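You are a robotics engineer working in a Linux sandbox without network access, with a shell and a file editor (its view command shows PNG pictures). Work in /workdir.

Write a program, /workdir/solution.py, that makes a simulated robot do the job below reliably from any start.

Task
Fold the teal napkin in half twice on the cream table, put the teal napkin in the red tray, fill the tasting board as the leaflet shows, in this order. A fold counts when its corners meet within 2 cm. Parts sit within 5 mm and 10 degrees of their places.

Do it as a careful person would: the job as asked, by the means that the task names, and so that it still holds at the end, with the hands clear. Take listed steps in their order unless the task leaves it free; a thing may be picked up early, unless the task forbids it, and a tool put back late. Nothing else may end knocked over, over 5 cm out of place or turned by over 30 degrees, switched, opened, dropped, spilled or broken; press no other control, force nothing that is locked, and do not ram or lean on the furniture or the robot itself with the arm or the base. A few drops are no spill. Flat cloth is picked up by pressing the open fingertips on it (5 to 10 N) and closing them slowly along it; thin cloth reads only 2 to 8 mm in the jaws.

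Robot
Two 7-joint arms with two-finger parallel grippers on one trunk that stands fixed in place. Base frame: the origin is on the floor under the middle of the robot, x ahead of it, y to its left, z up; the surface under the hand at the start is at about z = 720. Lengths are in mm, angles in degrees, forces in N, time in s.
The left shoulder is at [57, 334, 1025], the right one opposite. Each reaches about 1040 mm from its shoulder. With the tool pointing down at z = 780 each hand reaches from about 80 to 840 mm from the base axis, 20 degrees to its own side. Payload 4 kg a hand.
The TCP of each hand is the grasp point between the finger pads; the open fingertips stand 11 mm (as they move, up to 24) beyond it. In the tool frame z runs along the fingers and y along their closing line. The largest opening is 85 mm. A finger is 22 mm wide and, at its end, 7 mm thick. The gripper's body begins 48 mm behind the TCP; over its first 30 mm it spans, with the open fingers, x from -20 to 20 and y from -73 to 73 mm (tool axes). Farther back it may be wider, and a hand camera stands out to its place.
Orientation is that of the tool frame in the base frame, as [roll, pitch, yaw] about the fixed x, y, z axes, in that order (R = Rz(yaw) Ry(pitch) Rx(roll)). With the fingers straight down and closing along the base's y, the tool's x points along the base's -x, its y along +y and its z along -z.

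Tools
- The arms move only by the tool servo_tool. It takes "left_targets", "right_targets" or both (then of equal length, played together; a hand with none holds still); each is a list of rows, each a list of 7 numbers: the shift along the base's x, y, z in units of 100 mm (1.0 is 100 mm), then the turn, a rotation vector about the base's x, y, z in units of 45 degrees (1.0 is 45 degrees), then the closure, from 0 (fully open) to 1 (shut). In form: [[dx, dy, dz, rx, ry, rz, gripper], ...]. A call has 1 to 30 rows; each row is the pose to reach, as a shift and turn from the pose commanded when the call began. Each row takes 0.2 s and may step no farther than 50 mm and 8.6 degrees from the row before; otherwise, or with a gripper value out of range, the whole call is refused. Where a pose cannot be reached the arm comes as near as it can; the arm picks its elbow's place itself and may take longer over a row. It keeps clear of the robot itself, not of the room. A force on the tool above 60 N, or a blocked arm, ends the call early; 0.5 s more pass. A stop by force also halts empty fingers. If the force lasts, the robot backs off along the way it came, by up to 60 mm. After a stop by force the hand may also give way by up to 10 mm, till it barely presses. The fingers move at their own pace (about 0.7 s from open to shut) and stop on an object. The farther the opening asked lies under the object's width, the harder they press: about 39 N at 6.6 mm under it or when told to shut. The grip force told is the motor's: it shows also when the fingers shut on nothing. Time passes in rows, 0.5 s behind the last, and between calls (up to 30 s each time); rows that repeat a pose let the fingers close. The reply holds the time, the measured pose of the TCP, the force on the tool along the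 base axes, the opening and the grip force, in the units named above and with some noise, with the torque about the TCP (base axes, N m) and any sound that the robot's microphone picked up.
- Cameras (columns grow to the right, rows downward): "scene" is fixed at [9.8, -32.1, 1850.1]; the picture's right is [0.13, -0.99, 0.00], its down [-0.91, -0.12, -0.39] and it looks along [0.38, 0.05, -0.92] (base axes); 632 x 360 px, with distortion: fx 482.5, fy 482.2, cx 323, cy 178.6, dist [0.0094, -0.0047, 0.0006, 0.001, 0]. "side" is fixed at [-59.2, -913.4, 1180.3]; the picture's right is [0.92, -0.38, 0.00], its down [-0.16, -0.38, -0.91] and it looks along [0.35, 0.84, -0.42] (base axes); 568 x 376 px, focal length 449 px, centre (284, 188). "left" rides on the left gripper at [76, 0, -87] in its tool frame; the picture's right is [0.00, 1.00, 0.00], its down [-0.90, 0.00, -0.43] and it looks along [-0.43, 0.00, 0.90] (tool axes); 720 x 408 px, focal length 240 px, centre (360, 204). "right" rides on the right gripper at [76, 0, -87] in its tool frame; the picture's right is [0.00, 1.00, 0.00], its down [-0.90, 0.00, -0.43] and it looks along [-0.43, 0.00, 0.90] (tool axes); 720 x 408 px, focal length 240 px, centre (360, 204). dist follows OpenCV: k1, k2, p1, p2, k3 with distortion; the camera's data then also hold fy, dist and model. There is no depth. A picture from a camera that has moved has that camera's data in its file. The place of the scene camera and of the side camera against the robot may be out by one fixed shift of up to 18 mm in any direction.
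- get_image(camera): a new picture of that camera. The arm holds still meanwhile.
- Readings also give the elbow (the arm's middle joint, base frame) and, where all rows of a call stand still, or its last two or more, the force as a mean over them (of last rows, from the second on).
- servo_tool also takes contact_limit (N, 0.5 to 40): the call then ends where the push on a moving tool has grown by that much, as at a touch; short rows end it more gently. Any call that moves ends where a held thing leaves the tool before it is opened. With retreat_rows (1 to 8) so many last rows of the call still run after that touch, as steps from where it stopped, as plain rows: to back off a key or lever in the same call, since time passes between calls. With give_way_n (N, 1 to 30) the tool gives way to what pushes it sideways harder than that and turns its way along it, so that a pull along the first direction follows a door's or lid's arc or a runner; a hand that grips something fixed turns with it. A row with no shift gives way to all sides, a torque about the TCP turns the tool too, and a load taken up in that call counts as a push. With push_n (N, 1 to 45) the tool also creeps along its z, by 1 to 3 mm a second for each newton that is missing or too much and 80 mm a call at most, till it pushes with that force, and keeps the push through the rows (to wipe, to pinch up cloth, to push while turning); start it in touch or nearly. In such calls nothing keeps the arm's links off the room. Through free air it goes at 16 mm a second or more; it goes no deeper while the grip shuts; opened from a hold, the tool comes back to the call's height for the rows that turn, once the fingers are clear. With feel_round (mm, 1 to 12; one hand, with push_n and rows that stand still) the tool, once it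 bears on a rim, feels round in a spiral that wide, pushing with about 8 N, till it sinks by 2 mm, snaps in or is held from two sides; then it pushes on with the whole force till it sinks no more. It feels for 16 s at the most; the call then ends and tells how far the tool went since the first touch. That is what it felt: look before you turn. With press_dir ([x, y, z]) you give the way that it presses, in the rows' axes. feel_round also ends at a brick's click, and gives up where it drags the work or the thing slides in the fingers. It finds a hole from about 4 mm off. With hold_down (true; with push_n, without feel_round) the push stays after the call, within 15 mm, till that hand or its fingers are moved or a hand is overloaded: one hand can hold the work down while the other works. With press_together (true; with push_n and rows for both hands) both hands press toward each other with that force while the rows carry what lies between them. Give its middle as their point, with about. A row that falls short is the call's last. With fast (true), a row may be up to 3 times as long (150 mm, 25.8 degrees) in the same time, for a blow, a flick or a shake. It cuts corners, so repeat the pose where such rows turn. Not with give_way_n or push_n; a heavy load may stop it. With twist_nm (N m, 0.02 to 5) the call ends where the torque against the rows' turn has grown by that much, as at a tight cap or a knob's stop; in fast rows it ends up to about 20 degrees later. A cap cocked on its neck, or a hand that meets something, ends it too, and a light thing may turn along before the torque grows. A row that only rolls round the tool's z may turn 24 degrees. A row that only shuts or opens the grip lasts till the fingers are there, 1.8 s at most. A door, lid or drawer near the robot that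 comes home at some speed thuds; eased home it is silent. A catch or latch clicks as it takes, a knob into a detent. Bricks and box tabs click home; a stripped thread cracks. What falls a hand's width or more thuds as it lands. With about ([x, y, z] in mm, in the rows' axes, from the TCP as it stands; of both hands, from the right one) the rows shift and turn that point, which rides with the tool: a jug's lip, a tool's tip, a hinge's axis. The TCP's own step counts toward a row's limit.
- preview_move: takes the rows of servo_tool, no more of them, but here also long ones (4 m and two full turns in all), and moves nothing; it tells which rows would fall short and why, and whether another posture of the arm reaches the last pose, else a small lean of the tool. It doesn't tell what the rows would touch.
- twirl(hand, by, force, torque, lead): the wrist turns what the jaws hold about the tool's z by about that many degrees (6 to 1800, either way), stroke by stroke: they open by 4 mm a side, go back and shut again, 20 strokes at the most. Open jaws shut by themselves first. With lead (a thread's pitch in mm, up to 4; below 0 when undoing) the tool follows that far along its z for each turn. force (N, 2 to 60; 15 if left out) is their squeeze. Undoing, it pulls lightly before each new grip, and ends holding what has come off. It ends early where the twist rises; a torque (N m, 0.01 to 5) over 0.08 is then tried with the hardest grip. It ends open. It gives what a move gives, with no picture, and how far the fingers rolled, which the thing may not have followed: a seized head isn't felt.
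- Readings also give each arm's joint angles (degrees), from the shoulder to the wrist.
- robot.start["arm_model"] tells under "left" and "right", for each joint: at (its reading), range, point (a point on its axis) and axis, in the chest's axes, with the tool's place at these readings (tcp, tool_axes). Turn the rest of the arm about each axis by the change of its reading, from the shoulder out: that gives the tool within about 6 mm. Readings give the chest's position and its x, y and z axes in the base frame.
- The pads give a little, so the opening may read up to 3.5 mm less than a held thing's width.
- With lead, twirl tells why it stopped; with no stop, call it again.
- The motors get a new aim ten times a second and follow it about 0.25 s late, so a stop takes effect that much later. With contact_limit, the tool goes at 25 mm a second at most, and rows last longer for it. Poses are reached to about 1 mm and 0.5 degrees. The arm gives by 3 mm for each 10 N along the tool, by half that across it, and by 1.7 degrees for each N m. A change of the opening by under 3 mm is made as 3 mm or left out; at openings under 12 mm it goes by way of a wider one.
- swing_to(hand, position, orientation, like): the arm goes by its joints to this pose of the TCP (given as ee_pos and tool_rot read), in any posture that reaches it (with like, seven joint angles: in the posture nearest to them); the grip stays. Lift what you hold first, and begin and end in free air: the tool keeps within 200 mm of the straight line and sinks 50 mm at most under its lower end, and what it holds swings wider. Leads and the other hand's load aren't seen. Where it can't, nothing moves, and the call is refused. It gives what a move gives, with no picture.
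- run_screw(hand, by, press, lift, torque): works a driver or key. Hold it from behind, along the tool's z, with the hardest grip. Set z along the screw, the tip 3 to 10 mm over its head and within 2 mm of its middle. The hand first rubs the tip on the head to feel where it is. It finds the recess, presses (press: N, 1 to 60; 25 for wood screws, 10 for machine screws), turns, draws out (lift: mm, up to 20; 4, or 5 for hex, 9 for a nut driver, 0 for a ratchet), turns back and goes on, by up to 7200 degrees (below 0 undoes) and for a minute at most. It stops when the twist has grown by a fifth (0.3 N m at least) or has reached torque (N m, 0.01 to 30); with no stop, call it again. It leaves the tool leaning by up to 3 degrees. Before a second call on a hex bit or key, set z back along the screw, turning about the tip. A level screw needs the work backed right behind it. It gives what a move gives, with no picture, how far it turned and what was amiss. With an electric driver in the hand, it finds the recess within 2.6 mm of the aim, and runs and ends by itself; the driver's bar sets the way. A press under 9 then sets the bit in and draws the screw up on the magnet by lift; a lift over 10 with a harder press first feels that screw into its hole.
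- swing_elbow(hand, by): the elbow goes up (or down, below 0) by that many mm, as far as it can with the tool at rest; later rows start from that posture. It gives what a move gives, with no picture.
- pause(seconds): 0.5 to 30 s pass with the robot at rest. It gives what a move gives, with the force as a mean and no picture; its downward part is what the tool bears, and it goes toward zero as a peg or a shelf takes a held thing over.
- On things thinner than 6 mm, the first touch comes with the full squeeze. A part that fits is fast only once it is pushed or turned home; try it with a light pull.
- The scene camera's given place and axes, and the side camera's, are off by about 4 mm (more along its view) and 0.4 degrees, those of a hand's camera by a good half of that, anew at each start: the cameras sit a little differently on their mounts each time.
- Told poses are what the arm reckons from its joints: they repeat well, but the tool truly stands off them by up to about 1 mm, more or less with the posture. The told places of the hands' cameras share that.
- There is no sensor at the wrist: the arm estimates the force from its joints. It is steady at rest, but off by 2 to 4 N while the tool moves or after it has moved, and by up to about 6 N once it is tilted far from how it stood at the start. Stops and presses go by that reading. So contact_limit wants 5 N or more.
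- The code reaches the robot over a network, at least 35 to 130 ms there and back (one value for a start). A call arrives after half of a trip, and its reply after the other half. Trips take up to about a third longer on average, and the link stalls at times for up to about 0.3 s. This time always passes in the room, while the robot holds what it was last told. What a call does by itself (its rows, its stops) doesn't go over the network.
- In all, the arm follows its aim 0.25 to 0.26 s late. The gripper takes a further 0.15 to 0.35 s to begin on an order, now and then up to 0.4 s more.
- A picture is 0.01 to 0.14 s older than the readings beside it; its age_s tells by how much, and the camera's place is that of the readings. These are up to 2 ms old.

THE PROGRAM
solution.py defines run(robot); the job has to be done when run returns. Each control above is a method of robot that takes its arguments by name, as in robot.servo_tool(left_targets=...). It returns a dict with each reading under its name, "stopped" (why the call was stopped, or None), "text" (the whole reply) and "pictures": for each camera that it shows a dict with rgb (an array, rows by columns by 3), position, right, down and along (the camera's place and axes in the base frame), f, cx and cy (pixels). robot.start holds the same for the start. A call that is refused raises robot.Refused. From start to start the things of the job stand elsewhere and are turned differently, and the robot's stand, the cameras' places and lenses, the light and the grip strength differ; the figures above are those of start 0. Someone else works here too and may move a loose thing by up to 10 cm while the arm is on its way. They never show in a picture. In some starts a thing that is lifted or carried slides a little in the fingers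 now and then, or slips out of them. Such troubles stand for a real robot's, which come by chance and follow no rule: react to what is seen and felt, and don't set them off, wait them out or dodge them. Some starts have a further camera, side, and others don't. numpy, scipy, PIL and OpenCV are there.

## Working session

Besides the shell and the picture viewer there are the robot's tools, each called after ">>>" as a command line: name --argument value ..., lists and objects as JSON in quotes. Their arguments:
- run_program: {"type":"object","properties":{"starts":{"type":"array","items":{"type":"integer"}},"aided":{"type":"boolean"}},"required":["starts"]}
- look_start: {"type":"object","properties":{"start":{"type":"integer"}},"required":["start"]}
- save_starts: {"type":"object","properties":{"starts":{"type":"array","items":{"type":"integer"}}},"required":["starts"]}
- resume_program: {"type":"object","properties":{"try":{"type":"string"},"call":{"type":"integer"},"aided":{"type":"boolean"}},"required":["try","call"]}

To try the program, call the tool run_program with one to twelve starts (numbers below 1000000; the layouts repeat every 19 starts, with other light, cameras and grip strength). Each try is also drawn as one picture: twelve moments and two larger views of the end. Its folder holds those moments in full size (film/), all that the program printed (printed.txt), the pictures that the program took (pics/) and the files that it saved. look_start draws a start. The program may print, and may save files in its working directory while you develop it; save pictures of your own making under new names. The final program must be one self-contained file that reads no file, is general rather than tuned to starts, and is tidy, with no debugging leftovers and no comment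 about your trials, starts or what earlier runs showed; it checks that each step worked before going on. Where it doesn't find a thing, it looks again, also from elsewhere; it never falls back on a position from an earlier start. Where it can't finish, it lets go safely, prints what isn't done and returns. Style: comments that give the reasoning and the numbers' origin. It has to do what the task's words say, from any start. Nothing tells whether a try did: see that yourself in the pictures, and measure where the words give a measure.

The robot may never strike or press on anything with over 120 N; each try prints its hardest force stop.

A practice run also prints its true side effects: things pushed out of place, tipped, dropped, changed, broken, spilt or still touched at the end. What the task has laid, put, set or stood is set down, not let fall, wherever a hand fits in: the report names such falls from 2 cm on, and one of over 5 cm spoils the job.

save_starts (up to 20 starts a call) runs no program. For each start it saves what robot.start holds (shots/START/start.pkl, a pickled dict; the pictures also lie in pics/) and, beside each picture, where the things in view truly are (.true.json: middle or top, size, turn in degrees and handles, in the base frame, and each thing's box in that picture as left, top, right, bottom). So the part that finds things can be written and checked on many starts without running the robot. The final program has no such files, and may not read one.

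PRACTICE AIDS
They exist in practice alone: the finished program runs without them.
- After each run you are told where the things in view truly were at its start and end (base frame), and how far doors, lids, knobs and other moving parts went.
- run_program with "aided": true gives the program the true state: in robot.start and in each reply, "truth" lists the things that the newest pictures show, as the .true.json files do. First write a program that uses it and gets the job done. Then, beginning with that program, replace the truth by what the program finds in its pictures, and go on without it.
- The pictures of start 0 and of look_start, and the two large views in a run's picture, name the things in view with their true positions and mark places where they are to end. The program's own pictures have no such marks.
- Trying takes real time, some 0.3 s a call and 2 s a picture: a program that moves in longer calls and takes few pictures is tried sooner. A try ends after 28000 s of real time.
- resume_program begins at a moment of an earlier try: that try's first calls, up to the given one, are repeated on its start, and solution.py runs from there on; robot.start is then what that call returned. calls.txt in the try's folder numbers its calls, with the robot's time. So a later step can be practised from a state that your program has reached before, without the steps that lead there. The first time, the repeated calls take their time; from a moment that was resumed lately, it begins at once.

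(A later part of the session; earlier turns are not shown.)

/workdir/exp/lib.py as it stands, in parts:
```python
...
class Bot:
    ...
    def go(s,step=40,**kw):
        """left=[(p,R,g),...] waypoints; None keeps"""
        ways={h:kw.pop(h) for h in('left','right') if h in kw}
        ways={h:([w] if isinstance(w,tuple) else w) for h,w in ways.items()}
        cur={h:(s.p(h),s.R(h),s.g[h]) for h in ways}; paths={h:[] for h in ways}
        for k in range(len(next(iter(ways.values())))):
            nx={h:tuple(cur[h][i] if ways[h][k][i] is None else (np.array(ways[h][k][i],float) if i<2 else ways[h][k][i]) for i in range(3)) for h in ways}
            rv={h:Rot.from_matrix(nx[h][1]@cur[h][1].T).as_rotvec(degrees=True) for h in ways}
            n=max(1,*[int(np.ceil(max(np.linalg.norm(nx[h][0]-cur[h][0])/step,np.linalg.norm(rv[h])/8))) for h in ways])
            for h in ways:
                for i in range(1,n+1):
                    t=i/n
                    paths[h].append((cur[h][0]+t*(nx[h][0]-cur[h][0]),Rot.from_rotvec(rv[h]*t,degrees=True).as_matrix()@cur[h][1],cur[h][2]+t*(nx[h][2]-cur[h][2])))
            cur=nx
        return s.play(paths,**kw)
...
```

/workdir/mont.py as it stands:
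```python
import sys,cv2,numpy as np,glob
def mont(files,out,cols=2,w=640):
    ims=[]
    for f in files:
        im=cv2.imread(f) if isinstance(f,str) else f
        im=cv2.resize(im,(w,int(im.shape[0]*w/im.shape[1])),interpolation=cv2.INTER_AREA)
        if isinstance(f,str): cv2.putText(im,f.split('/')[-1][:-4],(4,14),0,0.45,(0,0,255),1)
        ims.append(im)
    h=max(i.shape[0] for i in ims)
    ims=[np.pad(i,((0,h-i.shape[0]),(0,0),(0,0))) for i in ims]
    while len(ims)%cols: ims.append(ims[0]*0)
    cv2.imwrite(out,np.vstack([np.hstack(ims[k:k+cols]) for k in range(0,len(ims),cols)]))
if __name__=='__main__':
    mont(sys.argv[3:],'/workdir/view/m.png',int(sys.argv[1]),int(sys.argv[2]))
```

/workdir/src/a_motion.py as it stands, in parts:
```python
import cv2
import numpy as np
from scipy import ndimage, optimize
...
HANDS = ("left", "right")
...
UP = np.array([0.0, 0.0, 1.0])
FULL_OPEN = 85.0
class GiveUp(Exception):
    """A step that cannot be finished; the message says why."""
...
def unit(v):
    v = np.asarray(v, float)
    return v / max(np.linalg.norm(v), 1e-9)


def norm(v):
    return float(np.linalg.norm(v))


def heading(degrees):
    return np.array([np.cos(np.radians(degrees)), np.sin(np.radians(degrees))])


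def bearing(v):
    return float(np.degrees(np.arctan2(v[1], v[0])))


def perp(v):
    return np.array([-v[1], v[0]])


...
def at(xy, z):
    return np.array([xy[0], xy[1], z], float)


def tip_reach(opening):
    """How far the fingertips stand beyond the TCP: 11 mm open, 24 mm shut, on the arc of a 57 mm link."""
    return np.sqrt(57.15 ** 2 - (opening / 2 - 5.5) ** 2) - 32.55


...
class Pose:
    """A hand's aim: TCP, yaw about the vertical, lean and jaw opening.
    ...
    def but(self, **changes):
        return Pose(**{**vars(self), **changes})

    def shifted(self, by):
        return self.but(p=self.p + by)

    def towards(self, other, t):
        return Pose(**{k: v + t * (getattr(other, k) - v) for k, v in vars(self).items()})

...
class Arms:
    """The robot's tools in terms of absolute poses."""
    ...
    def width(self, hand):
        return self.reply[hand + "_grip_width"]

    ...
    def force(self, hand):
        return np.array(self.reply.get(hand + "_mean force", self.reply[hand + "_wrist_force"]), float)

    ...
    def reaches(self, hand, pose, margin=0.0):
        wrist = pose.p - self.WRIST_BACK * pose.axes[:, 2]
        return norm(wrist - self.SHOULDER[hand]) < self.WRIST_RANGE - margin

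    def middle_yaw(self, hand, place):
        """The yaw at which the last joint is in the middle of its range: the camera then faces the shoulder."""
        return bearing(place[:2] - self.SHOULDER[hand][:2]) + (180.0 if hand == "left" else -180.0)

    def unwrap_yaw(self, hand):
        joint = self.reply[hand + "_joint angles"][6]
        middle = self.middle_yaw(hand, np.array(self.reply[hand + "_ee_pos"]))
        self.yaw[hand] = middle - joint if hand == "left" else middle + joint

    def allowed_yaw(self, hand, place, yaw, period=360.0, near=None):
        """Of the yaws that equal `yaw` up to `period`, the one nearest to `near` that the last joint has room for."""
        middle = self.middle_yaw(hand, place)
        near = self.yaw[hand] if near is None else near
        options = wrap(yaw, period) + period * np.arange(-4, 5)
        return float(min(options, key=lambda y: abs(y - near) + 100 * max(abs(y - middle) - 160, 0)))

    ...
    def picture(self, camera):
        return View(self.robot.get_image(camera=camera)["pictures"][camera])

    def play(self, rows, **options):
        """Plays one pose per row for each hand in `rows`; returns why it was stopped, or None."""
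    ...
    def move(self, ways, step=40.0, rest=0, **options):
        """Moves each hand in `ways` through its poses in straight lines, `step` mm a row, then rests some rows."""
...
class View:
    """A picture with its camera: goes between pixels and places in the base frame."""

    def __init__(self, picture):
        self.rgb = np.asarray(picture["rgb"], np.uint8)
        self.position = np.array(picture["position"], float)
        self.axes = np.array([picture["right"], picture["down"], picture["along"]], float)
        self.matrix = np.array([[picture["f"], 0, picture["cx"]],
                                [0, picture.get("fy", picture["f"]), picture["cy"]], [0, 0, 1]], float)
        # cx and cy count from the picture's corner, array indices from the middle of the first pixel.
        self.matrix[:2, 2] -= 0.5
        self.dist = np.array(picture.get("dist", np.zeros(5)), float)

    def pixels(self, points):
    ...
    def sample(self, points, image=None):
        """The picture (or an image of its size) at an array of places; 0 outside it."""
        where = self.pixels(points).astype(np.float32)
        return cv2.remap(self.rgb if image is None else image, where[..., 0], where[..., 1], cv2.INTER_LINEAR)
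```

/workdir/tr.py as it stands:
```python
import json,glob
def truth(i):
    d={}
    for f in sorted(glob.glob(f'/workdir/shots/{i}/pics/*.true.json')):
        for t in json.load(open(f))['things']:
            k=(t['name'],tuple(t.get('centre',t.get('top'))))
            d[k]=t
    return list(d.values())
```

View /workdir/view/m.png

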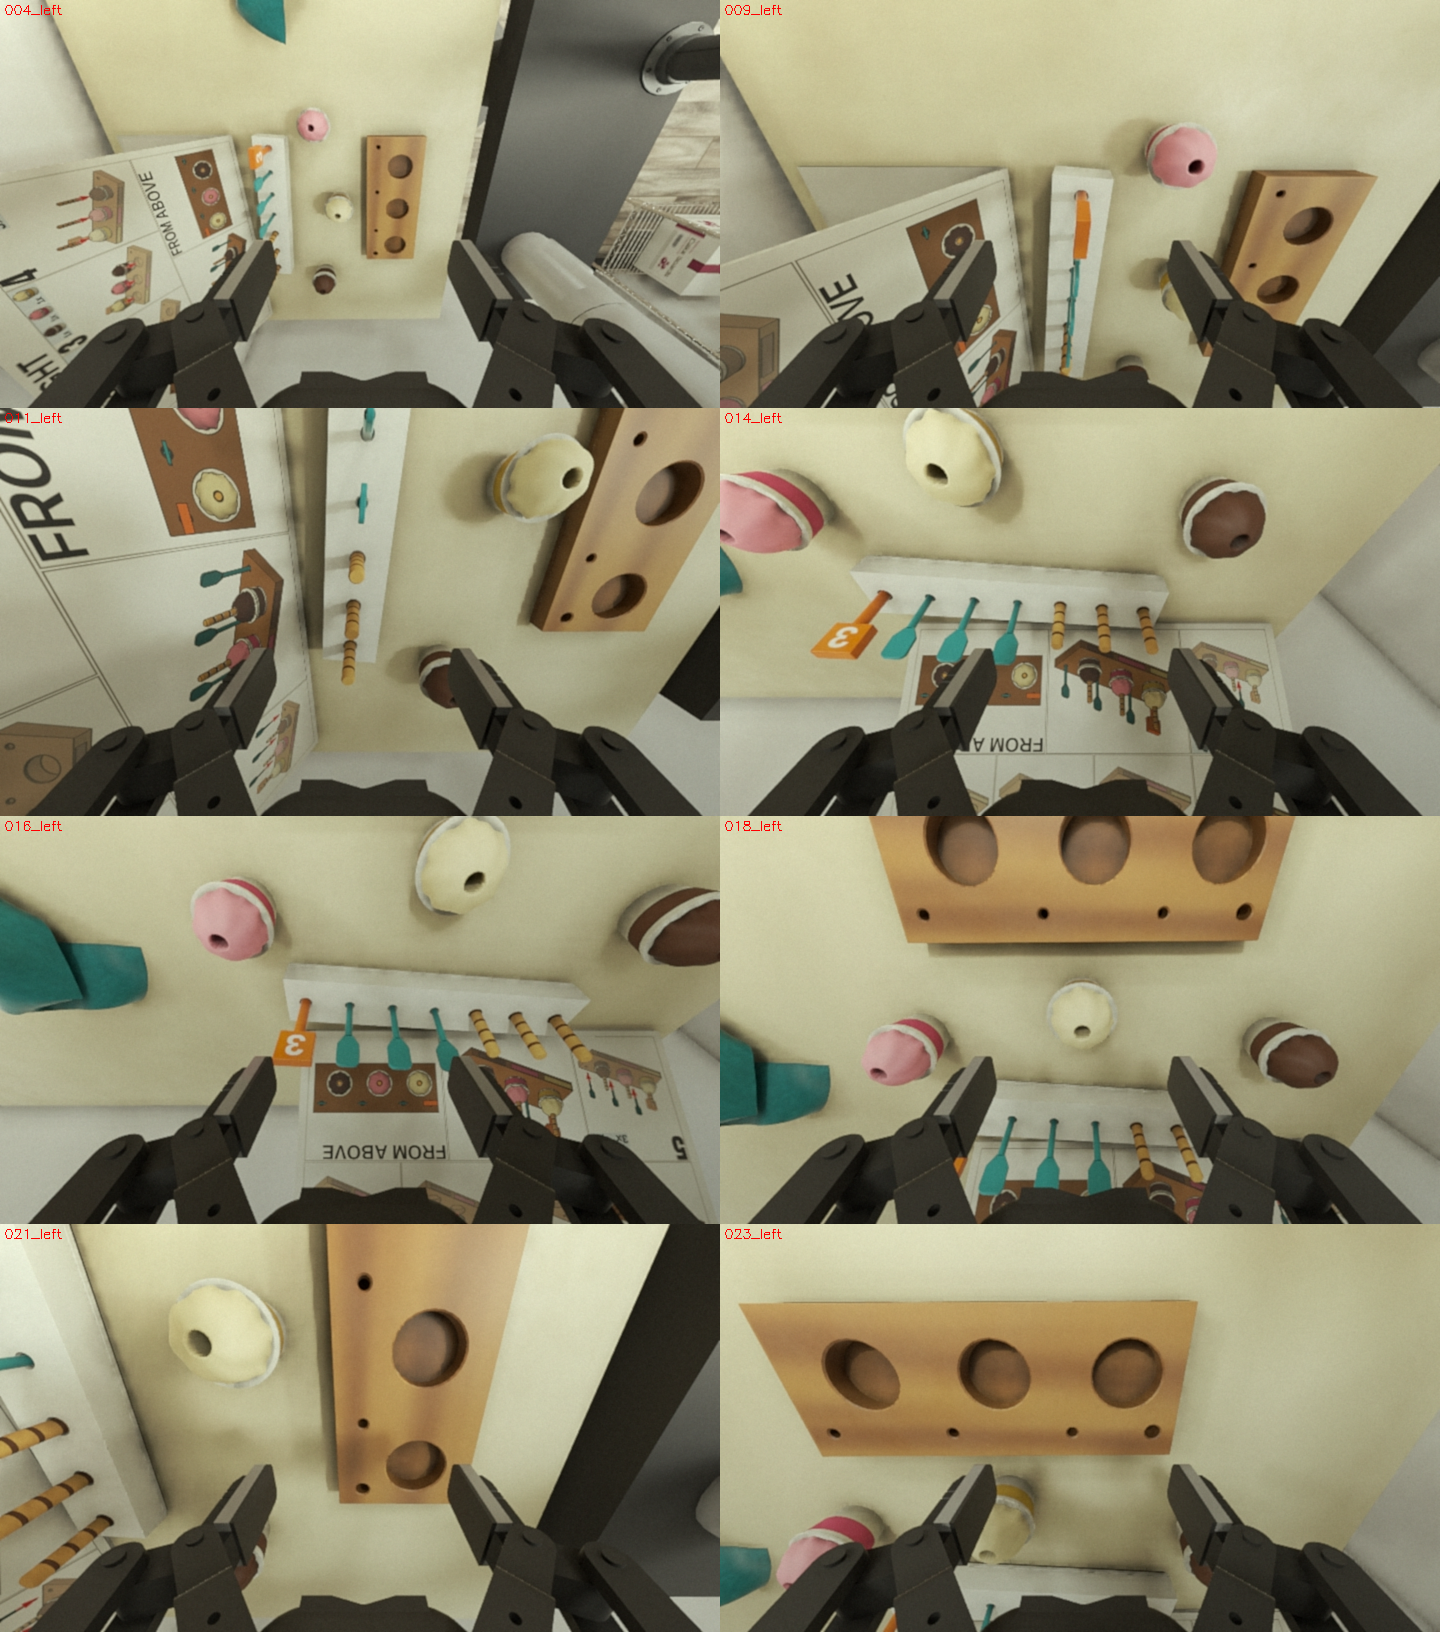

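```bash
cd /workdir; cat > src/b_room.py <<'E'


# -------------------------------------------------------------------- room

TABLE = 720.0        # height of the table top
TIP = 24.0           # fingertips beyond the TCP at openings under 40 mm


class Box:
    """An upright prism on the table: a turned rectangle, its outline grown by `radius`, `height` mm tall."""

    def __init__(self, centre, yaw, size, height, radius=0.0):
        self.centre, self.yaw, self.size = np.array(centre[:2], float), float(yaw), np.array(size, float)
        self.height, self.radius = height, radius

    @property
    def axes(self):
        return np.array([heading(self.yaw), heading(self.yaw + 90)])

    def place(self, local):
        return self.centre + np.asarray(local, float) @ self.axes

    def local(self, xy):
        return (np.asarray(xy, float)[..., :2] - self.centre) @ self.axes.T

    def corners(self):
        return self.place(np.array([[-1, -1], [1, -1], [1, 1], [-1, 1]]) * self.size / 2)

    def distance(self, points):
        """From places (x, y) to the footprint, below 0 inside it; from places (x, y, z) to the solid."""
        points = np.asarray(points, float)
        over = np.abs(self.local(points)) - self.size / 2
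        flat = np.linalg.norm(np.maximum(over, 0), axis=-1) + np.minimum(over.max(-1), 0) - self.radius
        if points.shape[-1] == 2:
            return flat
        above = points[..., 2] - TABLE - self.height
        return np.where(above > 0, np.hypot(np.maximum(flat, 0), above), np.maximum(flat, above))


def hand_balls(pose):
    """Balls (centres, radii) that enclose a hand, with its camera and wrist."""
    half, reach = pose.opening / 2, tip_reach(pose.opening)
    balls = [(0, 0, z, 48) for z in (-100, -150, -200, -250, -310)]
    balls += [(76, 0, -87, 27), (55, 25, -195, 36), (55, -25, -195, 36), (-55, 0, -140, 25)]
    for side in (1, -1):
        balls += [(x, side * (half + 3.5), reach - z, 5) for x in (-6, 6) for z in (5, 15, 25)]
        balls += [(0, side * (half + 12), reach - 45, 15), (0, side * (0.5 * half + 33), reach - 65, 17),
                  (0, side * (0.2 * half + 46), -68, 20)]
    balls = np.array(balls, float)
    return pose.p + balls[:, :3] @ pose.axes.T, balls[:, 3]


class Room:
    """What is known to stand on the table."""

    def __init__(self):
        self.near_edge = None   # x of the table's edge on the robot's side
        self.things = {}        # name: Box

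    def solids(self, without=()):
        solids = []
        for name, box in self.things.items():
            if name == "leaflet":
                # It leans back, so it is taken as a flight of steps.
                for i in range(8):
                    step = Box(box.place([box.size[0] * i / 16, 0]), box.yaw, box.size * [1 - i / 8, 1], 0)
                    step.height = box.height * (i + 1) / 8
                    solids.append(step)
            elif name not in without:
                solids.append(box)
        return solids

    def gap(self, points, without=()):
        return np.min([box.distance(points) for box in self.solids(without)], axis=0)

    def table_gap(self, xy):
        """How far places are inside the table's long edges; it is 610 mm deep."""
        x = np.asarray(xy)[..., 0]
        return np.minimum(x - self.near_edge, self.near_edge + 610 - x)

    def hand_gap(self, pose, without=()):
        centres, radii = hand_balls(pose)
        wall = self.near_edge + 610 - centres[:, 0]
        return float(np.min(np.minimum(self.gap(centres, without), wall) - radii))


class Job:
    """The arms, the room, and the moves that need both."""

    def __init__(self, arms, room):
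        self.arms, self.room = arms, room

    def fingertips_at(self, hand, point, yaw, opening, level=False):
        """The pose that has the fingertips at `point`, leaning away from the shoulder only as far as reach needs.

        With `level` it leans about the closing line alone, so that both fingertips touch the table together.
        """
        outward = unit(point[:2] - self.arms.SHOULDER[hand][:2])
        if level:
            outward = heading(yaw) * np.sign(heading(yaw) @ outward)
        for degrees in range(0, 46, 3):
            pose = Pose(point, yaw, outward * degrees, opening)
            pose.p = point - TIP * pose.axes[:, 2]
            if self.arms.reaches(hand, pose):
                break
        return pose

    def travel(self, hand, goal, below=0.0, without=(), step=45.0):
        """Goes up, across and down to `goal`, high enough for the hand and for a load `below` mm under the TCP."""
        now = self.arms.pose(hand)
        for height in np.arange(max(now.p[2], goal.p[2]), 1200, 15):
            start, end = now.but(p=at(now.p, height), opening=goal.opening), goal.but(p=at(goal.p, height))
            way = [start.towards(end, t) for t in np.linspace(0, 1, 25)]
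            loads = np.array([pose.p - below * UP for pose in way])
            if min(self.room.hand_gap(pose, without) for pose in way) > 15 and self.room.gap(loads, without).min() > 30:
                break
        else:
            start, end = now.but(p=at(now.p, 1100)), goal.but(p=at(goal.p, 1100))
        stopped = self.arms.move({hand: [start, end, goal]}, step=step)
        if stopped:
            raise GiveUp(f"the {hand} arm was stopped on its way: {stopped}")

    def park(self, hand):
        """Takes a hand up and to its own side, out of the other arm's way and of its camera's view."""
        side = 1 if hand == "left" else -1
        goal = Pose([340, side * 400 - 70, 1050], side * 90)
        if norm(self.arms.pose(hand).p - goal.p) > 20:
            self.travel(hand, goal)
E
cat > src/d_napkin.py <<'E'


# ------------------------------------------------------------------ napkin

SIDE = 300.0         # the napkin's edge
PINCH_OPENING = 32.0
PINCH_FORCE = 7.0    # the middle of the 5 to 10 N that picks cloth up
INSET = 20.0         # from a corner, along its diagonal, to where it is pinched


class Corner:
    """A convex corner of an outline, with the direction and straight length of each of its two legs."""

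    def __init__(self, p, legs, lengths):
        self.p, self.legs, self.lengths = p, legs, lengths
        self.inward = unit(legs[0] + legs[1])
        self.angle = float(np.degrees(np.arccos(np.clip(legs[0] @ legs[1], -1, 1))))

    def points_at(self, other):
        """By how many degrees the better leg misses the other corner."""
        way = unit(other.p - self.p)
        return float(np.degrees(np.arccos(np.clip(max(leg @ way for leg in self.legs), -1, 1))))


class Outline:
    """The napkin as seen from above in one picture, taken as lying at height z."""

    def __init__(self, view, room, z=TABLE + 1):
        self.corners, self.points, self.area, self.whole = [], np.zeros((0, 2)), 0.0, False
        origin = np.array([room.near_edge - 80.0, -850.0])
        grid = np.dstack([*(origin + np.moveaxis(np.mgrid[0:720, 0:1400], 0, -1)).transpose(2, 0, 1), np.full((720, 1400), z)])
        seen = view.clear.copy()
        if "rack" in room.things:   # the spoons are teal too, and so are their pictures on the leaflet
            seen[view.covered_by(room.things["rack"])] = 0
            seen[view.covered_by(room.things["leaflet"], slanted=True)] = 0
        seen = view.sample(grid, seen) > 0.99
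        mask = cv2.morphologyEx(((view.sample(grid, view.teal) > 0.27) & seen).astype(np.uint8), cv2.MORPH_OPEN, np.ones((3, 3)))
        contours = cv2.findContours(mask, cv2.RETR_EXTERNAL, cv2.CHAIN_APPROX_NONE)[0]
        contour = max(contours, key=cv2.contourArea, default=None)
        if contour is None or cv2.contourArea(contour) < 600:
            return
        cells = contour[:, 0, ::-1]
        # Pixel steps are 1 or 1.4 mm long; an even spacing makes an index a length.
        run = np.concatenate([[0], np.cumsum(np.linalg.norm(np.diff(cells, axis=0), axis=1))])
        along = np.arange(0, run[-1])
        self.points = origin + np.stack([np.interp(along, run, cells[:, k]) for k in (0, 1)], 1)
        self.real = np.interp(along, run, ndimage.distance_transform_edt(seen)[cells[:, 0], cells[:, 1]]) > 4
        self.area, self.whole = cv2.contourArea(contour), bool(self.real.all())
        moments = cv2.moments(contour)
        self.centre = origin + np.array([moments["m01"], moments["m00"] and moments["m10"]]) / moments["m00"]
        self._find_corners()

    def _find_corners(self, leg=20):
        points, count = self.points, len(self.points)
        back, ahead = np.roll(points, leg, 0) - points, np.roll(points, -leg, 0) - points
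        winding = np.sign(np.sum(points[:, 0] * np.roll(points[:, 1], -1) - points[:, 1] * np.roll(points[:, 0], -1)))
        cross = winding * (ahead[:, 0] * back[:, 1] - ahead[:, 1] * back[:, 0])
        angle = np.degrees(np.arctan2(cross, np.sum(ahead * back, 1))) % 360
        lowest = ndimage.minimum_filter1d(angle + 1e-6 * np.arange(count), leg + 1, mode="wrap")
        for i in np.flatnonzero((angle < 140) & (angle + 1e-6 * np.arange(count) <= lowest)):
            if not self.real[np.arange(i - leg, i + leg) % count].all():
                continue
            lines, lengths = [], []
            for way in (1, -1):
                run = points[(i + way * np.arange(min(330, count // 2))) % count]
                length = 20
                while length + 10 < len(run) and self._line(run[4:length + 10])[2] < 2.5 + length / 60:
                    length += 10
                lines.append(self._line(run[4:min(length, 45)]))
                lengths.append(norm(run[min(length, len(run) - 1)] - run[0]))
            (p, u, _), (q, v, _) = lines
            crossing = p + u * ((q - p) @ perp(v)) / (u @ perp(v)) if abs(u @ perp(v)) > 0.2 else points[i]
            self.corners.append(Corner(crossing if norm(crossing - points[i]) < 8 else points[i], (u, v), lengths))

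    @staticmethod
    def _line(run):
        """Middle, direction and largest deviation of the line through a run of points."""
        middle = run.mean(0)
        way = np.linalg.svd(run - middle, full_matrices=False)[2][0]
        way = way * np.sign(way @ (run[-1] - run[0]))
        return middle, way, float(np.abs((run - middle) @ perp(way)).max())

    def corner_near(self, xy, within):
        near = [c for c in self.corners if norm(c.p - xy) < within]
        return min(near, key=lambda c: norm(c.p - xy) + 0.2 * abs(c.angle - 90), default=None)

    def rectangle(self):
        """The smallest rectangle round the outline."""
        centre, size, yaw = cv2.minAreaRect(self.points.astype(np.float32))
        return Box(centre, yaw, size, 0)


class Napkin:
    """Spreads the napkin, folds it twice and lays it in the tray."""

    def __init__(self, job):
        self.job, self.arms, self.room = job, job.arms, job.room
        self.spot = None     # the square of free table on which it is to lie flat
        self.centre = None   # where it was last seen

    # ---- looking

    def outline(self, hand, z=TABLE + 1):
        return Outline(self.arms.picture(hand), self.room, z)

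    def look(self, height=400.0):
        """The whole outline, from the right hand's camera."""
        self.job.park("left")
        for attempt in range(4):
            tips = at(self.centre + [0, 20], TABLE + height + 40 * attempt - TIP)
            tips[0] = min(tips[0], 580)
            self.job.travel("right", self.job.fingertips_at("right", tips, -90, FULL_OPEN))
            outline = self.outline("right")
            if outline.area:
                self.centre = outline.centre
            if outline.whole:
                return outline
        if not outline.area:
            raise GiveUp("the napkin is not to be seen")
        return outline

    # ---- room to work in

    def choose_spot(self):
        """The square of table, within both hands' reach, that leaves most room round the flat napkin."""
        edge = np.linspace(-0.5, 0.5, 16) * SIDE
        rim = np.concatenate([np.stack([edge, 0 * edge + s], 1)[:, ::k] for s in edge[[0, 8, -1]] for k in (1, -1)])
        xs, ys = np.meshgrid(self.room.near_edge + np.arange(160, 450, 8), np.arange(-340, 100, 8))
        centres = np.stack([xs.ravel(), ys.ravel()], 1)
        best = None
        for yaw in range(-30, 31, 5):
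            axes = Box((0, 0), yaw, (SIDE, SIDE), 0).axes
            points = centres[:, None] + rim @ axes
            gap = np.minimum(self.room.table_gap(points).min(1) + 10, self.room.gap(points).min(1))
            # Hands work at the corners, and need more room there beside what is tall.
            corners = centres[:, None] + np.array([[1, 1], [1, -1], [-1, 1], [-1, -1]]) * (SIDE / 2 - 15) @ axes
            tall = self.room.gap(np.dstack([corners, np.full(corners.shape[:2], TABLE + 75)])).min(1) - 55
            far = np.maximum(np.linalg.norm(corners[:, 0] - self.arms.SHOULDER["left"][:2], axis=1),
                             np.linalg.norm(corners[:, 1] - self.arms.SHOULDER["right"][:2], axis=1))
            gap = np.minimum(gap, tall)
            score = np.minimum(gap, 35) + 0.1 * gap - 0.2 * np.maximum(far - 690, 0) - 0.15 * abs(yaw) \
                - 0.1 * np.maximum(430 - centres[:, 0], 0) - 0.01 * np.abs(centres[:, 1] + 60)
            i = int(np.argmax(score))
            if best is None or score[i] > best[0]:
                best = (score[i], gap[i], Box(centres[i], yaw, (SIDE, SIDE), 0))
        self.spot = best[2]
        return best[1]

    # ---- taking hold and letting go

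    def pinch_pose(self, hand, xy, ridge, slack=0.0, near=None):
        """The pose for pinching up a ridge of cloth at xy; the ridge's bearing may give way by `slack` degrees."""
        options = []
        for off in np.arange(-slack, slack + 1, 15):
            for half in (0, 180):
                yaw = self.arms.allowed_yaw(hand, xy, ridge + off + half)
                pose = self.job.fingertips_at(hand, at(xy, TABLE), yaw, PINCH_OPENING, level=True)
                middle = self.arms.middle_yaw(hand, xy)
                cost = abs(off) / 3 + norm(pose.lean) + 5 * max(12 - self.room.hand_gap(pose), 0) \
                    + max(abs(yaw - middle) - 125, 0) + 0.05 * abs(yaw - (self.arms.yaw[hand] if near is None else near)) \
                    + (0 if self.arms.reaches(hand, pose) else 500)
                options.append((cost, pose))
        return min(options, key=lambda option: option[0])[1]

    def pinch(self, poses):
        """Presses the open fingertips on the cloth and shuts them along it; True if all hands hold cloth."""
        self.arms.move({hand: pose.shifted(8 * UP) for hand, pose in poses.items()}, step=30)
        for hand, pose in poses.items():
            self.arms.move({hand: pose.shifted(-8 * UP)}, step=4, contact_limit=5)
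        openings = [PINCH_OPENING] * 2 + list(np.linspace(PINCH_OPENING, 0, 7)) + [0] * 2
        for hand in poses:
            now = self.arms.pose(hand)
            self.arms.play({hand: [now.but(opening=o) for o in openings]}, push_n=PINCH_FORCE, press_dir=[0, 0, -1])
        return all(self.holds(hand) for hand in poses)

    def holds(self, hand):
        return self.arms.width(hand) > 0.6   # empty jaws read 0.0, a layer of cloth about 1 mm

    def tips(self, hand):
        pose = self.arms.pose(hand)
        return pose.p + TIP * pose.axes[:, 2]

    def carry(self, ways, turn=None, step=30.0, rest=0):
        """Leads the fingertips of the hands in `ways` through their points, turning each by `turn` degrees in all."""
        poses = {}
        for hand, points in ways.items():
            first = self.arms.pose(hand).yaw
            last = first + (turn or {}).get(hand, 0.0)
            yaws = np.linspace(first, last, len(points) + 1)[1:]
            poses[hand] = [self.job.fingertips_at(hand, np.array(p, float), yaw, 0.0) for p, yaw in zip(points, yaws)]
        stopped = self.arms.move(poses, step=step, rest=rest)
        if stopped:
            raise GiveUp(f"an arm was stopped with the napkin in hand: {stopped}")

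    def let_go(self, hands):
        now = {hand: self.arms.pose(hand) for hand in hands}
        self.arms.move({hand: pose.but(opening=PINCH_OPENING + 6) for hand, pose in now.items()}, rest=3)
        self.arms.move({hand: pose.but(opening=PINCH_OPENING + 6).shifted(70 * UP) for hand, pose in now.items()}, step=18)

    def floor(self, xy):
        """The lowest height at which opening fingers stay clear of what stands at xy."""
        return max([TABLE + 4] + [TABLE + box.height + 6 for box in self.room.solids() if box.distance(np.array(xy[:2])) < 38])

    def hover(self, hand, corner, slack=45.0):
        """Brings a hand over a corner and finds that again from close by; gives the pose to pinch it, or None."""
        pose = self.pinch_pose(hand, corner.p + INSET * corner.inward, bearing(corner.inward), slack)
        self.job.travel(hand, pose.shifted(110 * UP))
        again = self.outline(hand).corner_near(corner.p, 25)
        if again is None:
            return None
        return pose.shifted(at(again.p + INSET * again.inward - corner.p - INSET * corner.inward, 0))

    # ---- spreading

    def hang_and_drag(self, corner):
        """Lifts the napkin by a corner and trails it over the table: the far end of the trail is a true corner."""
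        pose = self.hover("right", corner)
        if pose is None or not self.pinch({"right": pose}):
            return False
        here, spot = self.tips("right"), self.spot
        high = TABLE + np.sqrt(2) * SIDE + 15
        self.carry({"right": [at(here, TABLE + 50), at(self.centre, TABLE + 220), at(self.centre, high)]})
        start, end = spot.place([0, 120]), spot.place([0, -235])
        turn = self.arms.allowed_yaw("right", end, spot.yaw - 90, 180, -120) - self.arms.pose("right").yaw
        self.carry({"right": [at(start, high)]}, {"right": turn}, rest=3)
        self.carry({"right": [at(spot.place([0, 90]), high - 40), at(spot.place([0, -190]), TABLE + 130), at(end, TABLE + 110)]}, step=25)
        return self.holds("right")

    def hem_grip(self, outline, held):
        """A place on the hem some way from the trail's end, and the hem's direction there."""
        tail = max(outline.corners, key=lambda c: norm(c.p - held[:2]))
        k = int(np.argmax(tail.lengths))
        leg = tail.legs[k]
        inside = perp(leg) * np.sign(perp(leg) @ tail.inward)
        return tail, tail.p + leg * np.clip(tail.lengths[k] - 15, 55, 80) + 13 * inside, leg

    def open_out(self, corner):
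        """Turns a heap into a shape that shows two neighbouring corners.

        Stretched between a corner and a place on the hem near the opposite corner, the cloth falls into two flat
        flaps of unequal size; the larger one stands out beyond the smaller with two single-layer corners.
        """
        if not self.hang_and_drag(corner):
            return self.let_go(["right"])
        spot, held = self.spot, self.tips("right")
        self.job.travel("left", self.job.fingertips_at("left", at(spot.place([0, 60]), TABLE + 200), 200, FULL_OPEN))
        outline = self.outline("left")
        tail, grip, hem = self.hem_grip(outline, held)
        print('tail', tail.p, tail.lengths, tail.angle, 'length', norm(at(tail.p, TABLE) - held))
        pose = self.pinch_pose("left", grip, bearing(hem) + 90, 30)
        self.job.travel("left", pose.shifted(80 * UP))
        self.pinch({"left": pose})
        span = norm(at(grip, TABLE) - held) + 8
        print('span', span, self.arms.width("left"))
        here = self.tips("left")
        self.carry({"left": [at(here, TABLE + 110)], "right": [at(here[:2] + unit(held[:2] - here[:2]) * (span - 25), TABLE + 130)]})
        first = max(-140, 270 - spot.centre[0])
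        course = [(first, 310), (first, 310), (first + 25, 255), (first + 225, 40), (first + 250, 30)]
        ways = {hand: [at(spot.place([x, y]), TABLE + z) for x, z in course] for hand, y in (("left", 65), ("right", 65 - span))}
        self.carry({hand: [at(self.tips(hand), TABLE + 290), way[0]] for hand, way in ways.items()}, rest=4)
        for way in ways.values():
            way[-1][2] = self.floor(way[-1])
            way[-2][2] = max(way[-2][2], way[-1][2])
        self.carry({hand: way[2:] for hand, way in ways.items()}, step=25)
        self.let_go(HANDS)
        self.centre = spot.place([0, -40])

    def neighbours(self, outline):
        """Two corners that are the ends of one edge, the left hand's first; None if no such pair shows."""
        pairs = []
        for a in outline.corners:
            for b in outline.corners:
                way = a.p - b.p
                if way[1] <= 0 or not SIDE - 45 < norm(way) < SIDE + 15:
                    continue
                faults = [abs(a.angle - 90), abs(b.angle - 90), a.points_at(b), b.points_at(a)]
                if max(faults) < 25:
                    pairs.append((sum(faults) + abs(norm(way) - SIDE) + abs(bearing(way) - 90), a, b))
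        return min(pairs, key=lambda pair: pair[0])[1:] if pairs else None

    def lay_flat(self, left, right):
        """Lifts the napkin by two neighbouring corners and trails it over the spot, from near to far."""
        poses = {"left": self.hover("left", left), "right": self.hover("right", right)}
        if None in poses.values():
            return
        if not self.pinch(poses):
            return self.let_go(HANDS)
        print('widths', self.arms.width("left"), self.arms.width("right"))
        spot, inset = self.spot, INSET / np.sqrt(2)
        half = SIDE / 2 - inset - 1
        now = {hand: self.tips(hand)[:2] for hand in HANDS}
        middle, way = (now["left"] + now["right"]) / 2, bearing(now["left"] - now["right"])
        body = middle + 0.5 * (self.centre - middle)
        first = max(-SIDE / 2 - 55, 270 - spot.centre[0])
        turn = spot.yaw + 90 - way
        course = [(middle, 0, 40), (body, 0, 200), (body, 0, SIDE + 40)]
        course += [(body + t * (spot.place([first, 0]) - body), t * turn, SIDE + 40) for t in (0.33, 0.67, 1)]
        sides = {"left": half, "right": -half}
        ways = {hand: [at(xy + side * heading(way + a), TABLE + z) for xy, a, z in course] for hand, side in sides.items()}
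        turns = {hand: self.arms.allowed_yaw(hand, ways[hand][-1], poses[hand].yaw + turn, 10) - poses[hand].yaw for hand in HANDS}
        self.carry(ways, turns, rest=4)
        last = SIDE / 2 - inset
        course = [(first + 40, SIDE - 35), (last - 35, 40), (last, 4)]
        self.carry({hand: [at(spot.place([x, side]), TABLE + z) for x, z in course] for hand, side in sides.items()}, step=25)
        self.let_go(HANDS)
        self.centre = spot.centre

    def is_flat(self, outline):
        box = outline.rectangle()
        corners = [outline.corner_near(p, 18) for p in box.corners()]
        return outline.area > 0.93 * SIDE ** 2 and None not in corners

    def spread(self):
        for attempt in range(8):
            outline = self.look()
            self.arms.pn(f'look area {outline.area:.0f} {outline.whole}')
            print('   corners', [(c.p.round().tolist(), round(c.angle), np.round(c.lengths).tolist()) for c in outline.corners])
            if self.is_flat(outline):
                return outline
            pair = self.neighbours(outline)
            if pair:
                self.lay_flat(*pair)
            else:
                self.open_out(max(outline.corners, key=lambda c: min(min(c.lengths), 40) - abs(c.angle - 80) + self.sticks_out(outline, c)))
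        raise GiveUp("the napkin would not lie flat")

    @staticmethod
    def sticks_out(outline, corner):
        return 0.7 * norm(corner.p - outline.centre)
E
python3 - <<'E'
s=open('/workdir/src/a_motion.py').read()
s=s.replace('''        return View(self.robot.get_image(camera=camera)["pictures"][camera])''','''        picture = self.robot.get_image(camera=camera)["pictures"][camera]
        return View(picture, self.width(camera) if camera in HANDS else None)''')
s=s.replace('''    def __init__(self, picture):
        self.rgb = np.asarray(picture["rgb"], np.uint8)
''','''    def __init__(self, picture, opening=None):
        self.rgb, self.opening = np.asarray(picture["rgb"], np.uint8), opening
''')
s=s.replace("import cv2\n","from functools import cached_property\n\nimport cv2\n")
s+='''
    @cached_property
    def clear(self):
        """1 where the picture shows the room, 0 where a hand camera sees its own fingers."""
        rows, columns = np.indices(self.rgb.shape[:2])
        if self.opening is None:
            return np.ones(rows.shape, np.float32)
        # The fingertips are 120 mm from the lens, so 2 px to the mm; their links slope away down the picture.
        aside = np.abs(columns - self.matrix[0, 2]) - self.opening
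        tips = 222 + 15 * (self.opening / FULL_OPEN) ** 3
        fingers = (aside > -10) & (rows > tips + 0.5 * np.maximum(aside - 45, 0))
        return (~fingers & (rows < 365)).astype(np.float32)

    @cached_property
    def logs(self):
        """Log of red, green and blue: differences of these do not change with the brightness."""
        return np.log(cv2.GaussianBlur(self.rgb.astype(np.float32), (0, 0), 0.7) + 8)

    @cached_property
    def teal(self):
        """0.6 or more on teal things, about 0 on the rest; 0.27 is half way across the napkin's edge."""
        return (self.logs[..., 1] + self.logs[..., 2]) / 2 - self.logs[..., 0]

    def covered_by(self, box, slanted=False):
        """The pixels that a box takes up; a slanted one is a wedge that rises along its first axis."""
        foot = box.corners()
        points = [at(p, TABLE) for p in foot] + [at(p, TABLE + box.height) for p in (foot[1:3] if slanted else foot)]
        points = np.array([a + t * (b - a) for a in points for b in points for t in np.linspace(0, 0.5, 6)])
        points = points[(points - self.position) @ self.axes[2] > 20]
        mask = np.zeros(self.rgb.shape[:2], np.uint8)
        if len(points) > 2:
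            cv2.fillConvexPoly(mask, cv2.convexHull(self.pixels(points).astype(np.int32)), 1)
        return mask > 0
'''
open('/workdir/src/a_motion.py','w').write(s)
E
cat > exp/common.py <<'E'

class X(Arms):
    def __init__(s,robot):
        super().__init__(robot); s.truth={}; s.keep(robot.start)
    def keep(s,r):
        if r.get('truth'):
            s.all=r['truth']
            for t in r['truth']: s.truth[t['name']]=t
    def call(s,tool,**k):
        r=super().call(tool,**k); s.keep(r)
        if r['stopped'] and 'contact_limit' not in k: print('STOP',tool,r['stopped'])
        odd=[l[:170] for l in r['text'].split('\n') if 'short' in l or 'sound' in l or 'heard' in l]
        if odd: print('TEXT',r['clock'],odd)
        return r
    def picture(s,c):
        r=s.robot.get_image(camera=c); s.keep(r)
        return View(r['pictures'][c], s.width(c) if c in HANDS else None)
    def thing(s,name): return s.truth.get(name)
    def pn(s,tag=''):
        n=s.thing('teal napkin'); print(s.reply['clock'],tag,'NAP',n and (np.array(n['own_corners'],int).tolist(),n['lies_open'],n['top_z']))
    def st(s,h,tag=''):
        p=s.pose(h); print(f"{tag} t={s.reply['clock']} {h} p={p.p} yaw={p.yaw:.1f} lean={p.lean.round(1)} F={s.force(h)} w={s.width(h)} q={np.round(s.reply[h+'_joint angles']).tolist()}")
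def home(a):
    r=a.call('swing_to',hand='left',position=[340,330,1050],orientation=[180,0,-90],like=[0,20,-10,90,5,70,80]); a.unwrap_yaw('left')
def true_room(T):
    room=Room(); tb=T['cream table']['top']; room.near_edge=tb[0]-305
    pos=lambda n:T[n].get('centre',T[n].get('top'))
    room.things['tray']=Box(pos('red tray'),T['red tray']['yaw'],(210,210),20,10)
    room.things['board']=Box((tb[0]-175,tb[1]+325),0,(96,245),20)
    if 'garnish rack' in T: room.things['rack']=Box(pos('garnish rack'),T['garnish rack']['yaw']+90,(50,275),95)
    else: room.things['rack']=Box(np.array(pos('table number')[:2])+120*heading(T['table number']['yaw']+180),T['table number']['yaw']+90,(50,275),95)
    room.things['leaflet']=Box(pos('tasting leaflet') if 'tasting leaflet' in T else (tb[0]+194,tb[1]+390),0,(193,420),265)
    for n in('vanilla','strawberry','chocolate'):
        if n+' taster' in T: room.things[n]=Box(pos(n+' taster'),0,(0,0),60,25)
    return room
E
cat > exp/e4.py <<'E'
def run(robot):
    a=X(robot); home(a); a.picture('left'); room=true_room(a.truth); job=Job(a,room); n=Napkin(job)
    n.centre=np.array(a.thing('teal napkin')['centre'][:2])
    print('gap',n.choose_spot(),n.spot.centre,n.spot.yaw)
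    n.spread()
E
cat > build.sh <<'E'
#!/bin/bash
cd /workdir; cat src/*.py > solution.py; for f in "$@"; do cat exp/$f.py >> solution.py; done; python3 -m py_compile solution.py; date
E
chmod +x build.sh; ./build.sh common e4; python3 -c "
from solution import *
from tr import truth
import time
for i in range(19):
    T={t['name']:t for t in truth(i)}; room=true_room(T)
    class A: SHOULDER=Arms.SHOULDER
    n=Napkin(Job(A,room)); t=time.time(); g=n.choose_spot(); s=n.spot
    for k in('vanilla','strawberry','chocolate'): room.things.pop(k,0)
    g2=n.choose_spot()
    print(i,room.near_edge,round(g),s.centre,s.yaw,'| no tasters',round(g2),n.spot.centre,n.spot.yaw,round(time.time()-t,1))
"
```

```text
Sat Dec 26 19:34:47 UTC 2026
0 200.0 16 [ 440. -108.] 0.0 | no tasters 33 [ 544. -100.] -10.0 4.0
1 350.0 3 [ 510. -244.] 5.0 | no tasters 28 [ 518. -180.] 0.0 4.1
2 350.0 6 [534. -28.] -10.0 | no tasters 20 [510. -60.] 0.0 4.0
3 200.0 10 [ 536. -116.] 0.0 | no tasters 26 [ 488. -116.] -10.0 4.0
4 250.0 12 [458. -52.] -20.0 | no tasters 23 [490. -52.] -20.0 4.0
5 250.0 9 [442. -36.] -10.0 | no tasters 23 [554. -52.] -5.0 4.0
6 250.0 16 [554.  60.] -25.0 | no tasters 45 [442. -12.] 0.0 4.0
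7 250.0 6 [546. -28.] -15.0 | no tasters 20 [482. -52.] -5.0 4.1
8 200.0 -8 [440. -84.] 0.0 | no tasters 7 [ 432. -100.] 5.0 4.0
9 350.0 13 [566. -20.] -15.0 | no tasters 24 [606. -20.] -15.0 4.0
10 350.0 -14 [518.  -4.] 20.0 | no tasters -6 [534. -52.] 25.0 4.0
11 300.0 -5 [484.  -4.] 25.0 | no tasters -3 [492. -52.] 30.0 4.1
12 200.0 16 [536. -12.] 0.0 | no tasters 16 [536. -12.] 0.0 4.0
13 200.0 -2 [456. -92.] -10.0 | no tasters 6 [408. -76.] 30.0 4.1
14 200.0 47 [ 456. -140.] 0.0 | no tasters 47 [ 456. -140.] 0.0 4.0
15 200.0 5 [ 392. -116.] -20.0 | no tasters 11 [ 408. -124.] -30.0 4.0
16 300.0 4 [484. -92.] -15.0 | no tasters 4 [484. -92.] -15.0 4.0
17 350.0 -4 [542. -92.] 25.0 | no tasters 3 [ 510. -132.] 5.0 4.0
18 250.0 8 [434. -44.] -15.0 | no tasters 9 [434. -52.] -15.0 4.1
```

```bash
cd /workdir; python3 - <<'E'
s=open('src/d_napkin.py').read()
a=s.index('        last = SIDE / 2 - inset'); b=s.index('    def spread(')
s=s[:a]+'''        course = [(first + 40, SIDE - 35), (95, 60), (125, 45)]
        self.carry({hand: [at(spot.place([x, side]), TABLE + z) for x, z in course] for hand, side in sides.items()}, step=25)
        self.arms.picture('scene'); self.arms.pn('trailed')
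        course = [(85, 85), (35, 120), (-20, 120), (-65, 95)]
        self.carry({hand: [at(spot.place([x, side]), TABLE + z) for x, z in course] for hand, side in sides.items()}, step=20)
        ends = {}
        for hand, side in sides.items():
            outline = self.outline(hand)
            corner = outline.corner_near(spot.place([-SIDE / 2, np.sign(side) * SIDE / 2]), 60)
            print(hand, 'bottom', corner and (corner.p, corner.angle, corner.lengths))
            ends[hand] = corner.p + INSET * corner.inward
        self.arms.pn('mid')
        self.carry({hand: [at(end + 25 * spot.axes[0], TABLE + 45), at(end, TABLE + 12), at(end, TABLE + 5)] for hand, end in ends.items()}, step=15)
        for hand in HANDS: self.arms.picture(hand)
        self.arms.pn('down')
        self.let_go(HANDS)
        for hand in HANDS: self.arms.picture(hand)
        self.centre = spot.place([-SIDE / 4, 0])

    def is_flat(self, outline):
        box = outline.rectangle()
        return abs(min(box.size) - 150) < 25 and abs(max(box.size) - 300) < 25 and outline.area > 0.85 * np.prod(box.size)

'''+s[b:]
s=s.replace("range(8)","range(3)")
open('src/d_napkin.py','w').write(s)
E
./build.sh common e4
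```

```text
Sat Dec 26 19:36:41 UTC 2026
```

>>> run_program --starts '[14]' --aided true

```text
start 14: the program crashed; ended at 28 s after 10 calls; force stops 0; side effects: none; picture: runs/006_start14/film.png
truly, at the start (base frame, mm): teal napkin middle [423.0, -102.0, 739.0], its own corners [[463.0, -1.0, 722.0], [467.0, -107.0, 721.0], [434.0, -214.0, 721.0], [340.0, -65.0, 721.0]], 23% lying open; cream table top [505.0, -100.0, 720.0], turned -90.0 degrees; red tray top [465.0, -477.0, 724.0], turned -106.0 degrees; vanilla taster middle [472.0, 372.0, 750.0], turned -89.0 degrees; wafer roll middle [551.0, 352.0, 762.0], turned -92.0 degrees; gelato spoon middle [547.0, 232.0, 771.0], turned -92.0 degrees; strawberry taster middle [467.0, 100.0, 750.0], turned -32.0 degrees; wafer roll middle [550.0, 312.0, 762.0], turned -92.0 degrees; gelato spoon middle [546.0, 192.0, 771.0], turned -92.0 degrees; chocolate taster middle [441.0, 265.0, 750.0], turned 2.0 degrees; wafer roll middle [549.0, 272.0, 762.0], turned -92.0 degrees; gelato spoon middle [545.0, 152.0, 771.0], turned -92.0 degrees; table number middle [544.0, 112.0, 771.0], turned -92.0 degrees; garnish rack middle [547.0, 232.0, 734.0], turned -92.0 degrees; tasting leaflet middle [694.0, 302.0, 853.0], turned -90.0 degrees; tasting board middle [330.0, 225.0, 730.0], turned -90.0 degrees
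truly, at the end (base frame, mm): teal napkin middle [424.0, -100.0, 736.0], its own corners [[465.0, -3.0, 721.0], [468.0, -107.0, 721.0], [435.0, -213.0, 721.0], [340.0, -65.0, 725.0]], 24% lying open; cream table top [505.0, -100.0, 720.0], turned -90.0 degrees; red tray top [465.0, -477.0, 724.0], turned -106.0 degrees; vanilla taster middle [472.0, 372.0, 750.0], turned -89.0 degrees; wafer roll middle [551.0, 352.0, 762.0], turned -92.0 degrees; gelato spoon middle [547.0, 232.0, 771.0], turned -92.0 degrees; strawberry taster middle [467.0, 100.0, 750.0], turned -32.0 degrees; wafer roll middle [550.0, 312.0, 762.0], turned -92.0 degrees; gelato spoon middle [546.0, 192.0, 771.0], turned -92.0 degrees; chocolate taster middle [441.0, 265.0, 750.0], turned 2.0 degrees; wafer roll middle [549.0, 272.0, 762.0], turned -92.0 degrees; gelato spoon middle [545.0, 152.0, 771.0], turned -92.0 degrees; table number middle [544.0, 112.0, 771.0], turned -92.0 degrees; garnish rack middle [547.0, 232.0, 734.0], turned -92.0 degrees; tasting board middle [330.0, 225.0, 730.0], turned -90.0 degrees; tasting leaflet middle [694.0, 302.0, 853.0], turned -90.0 degrees
gap 46.543182458321894 [ 456. -140.] 0.0
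10.3 look area 19473 True NAP ([[463, -1, 722], [467, -107, 721], [434, -214, 721], [340, -65, 721]], 0.23, 788.0)
   corners [([356.0, -185.0], 152, [27.0, 93.0]), ([432.0, -212.0], 81, [66.0, 72.0]), ([448.0, -141.0], 73, [4.0, 66.0]), ([452.0, -143.0], 81, [18.0, 8.0]), ([477.0, -111.0], 145, [83.0, 26.0]), ([510.0, -31.0], 98, [51.0, 91.0]), ([465.0, -7.0], 92, [45.0, 46.0]), ([441.0, -40.0], 152, [20.0, 42.0]), ([337.0, -70.0], 124, [28.0, 26.0]), ([310.0, -88.0], 106, [65.0, 28.0])]
STOP servo_tool stopped in row 3 (right hand): the held thing left the tool; the commanded pose is now the measured one
Traceback (most recent call last):
  File "solution.py", line 766, in run
    n.spread()
    ~~~~~~~~^^
  File "solution.py", line 721, in spread
    self.open_out(max(outline.corners, key=lambda c: min(min(c.lengths), 40) - abs(c.angle - 80) + self.sticks_out(outline, c)))
    ~~~~~~~~~~~~~^^^^^^^^^^^^^^^^^^^^^^^^^^^^^^^^^^^^^^^^^^^^^^^^^^^^^^^^^^^^^^^^^^^^^^^^^^^^^^^^^^^^^^^^^^^^^^^^^^^^^^^^^^^^^^^
  File "solution.py", line 628, in open_out
    if not self.hang_and_drag(corner):
           ~~~~~~~~~~~~~~~~~~^^^^^^^^
  File "solution.py", line 607, in hang_and_drag
    self.carry({"right": [at(here, TABLE + 50), at(self.centre, TABLE + 220), at(self.centre, high)]})
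    ~~~~~~~~~~^^^^^^^^^^^^^^^^^^^^^^^^^^^^^^^^^^^^^^^^^^^^^^^^^^^^^^^^^^^^^^^^^^^^^^^^^^^^^^^^^^^^^^^^
  File "solution.py", line 578, in carry
    raise GiveUp(f"an arm was stopped with the napkin in hand: {stopped}")
<run_path>.GiveUp: an arm was stopped with the napkin in hand: stopped in row 3 (right hand): the held thing left the tool; the commanded pose is now the measured one
```

```bash
cd /workdir; python3 mont.py 3 560 $(ls runs/006_start14/pics/*.png | grep -v /000_ | tail -n +2 | head -18)
```

```text
(no output)
```

View /workdir/view/m.png

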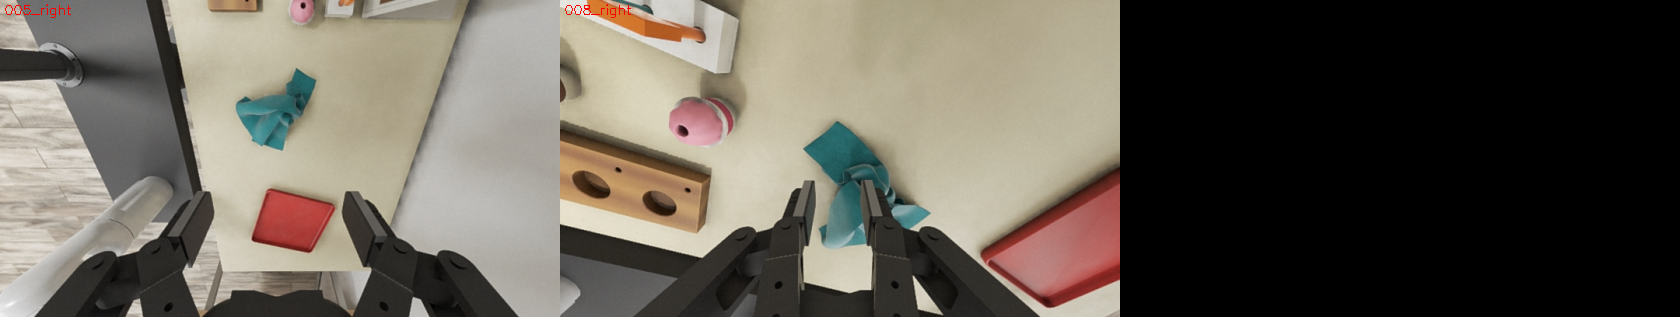

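```bash
cd /workdir; cat runs/006_start14/calls.txt; ls runs/006_start14/film; python3 mont.py 3 560 $(ls runs/006_start14/film/*.png | tail -6)
```

```text
1 4.0 s swing_to
2 4.1 s get_image
3 10.3 s servo_tool
4 10.3 s get_image
5 15.5 s servo_tool
6 15.6 s get_image
7 17.1 s servo_tool
8 18.6 s servo_tool
9 27.3 s servo_tool
10 28.4 s servo_tool
00_0s.png
01_0s.png
02_10s.png
03_10s.png
04_10s.png
05_16s.png
06_16s.png
07_27s.png
08_27s.png
09_27s.png
10_28s.png
11_28s.png
```

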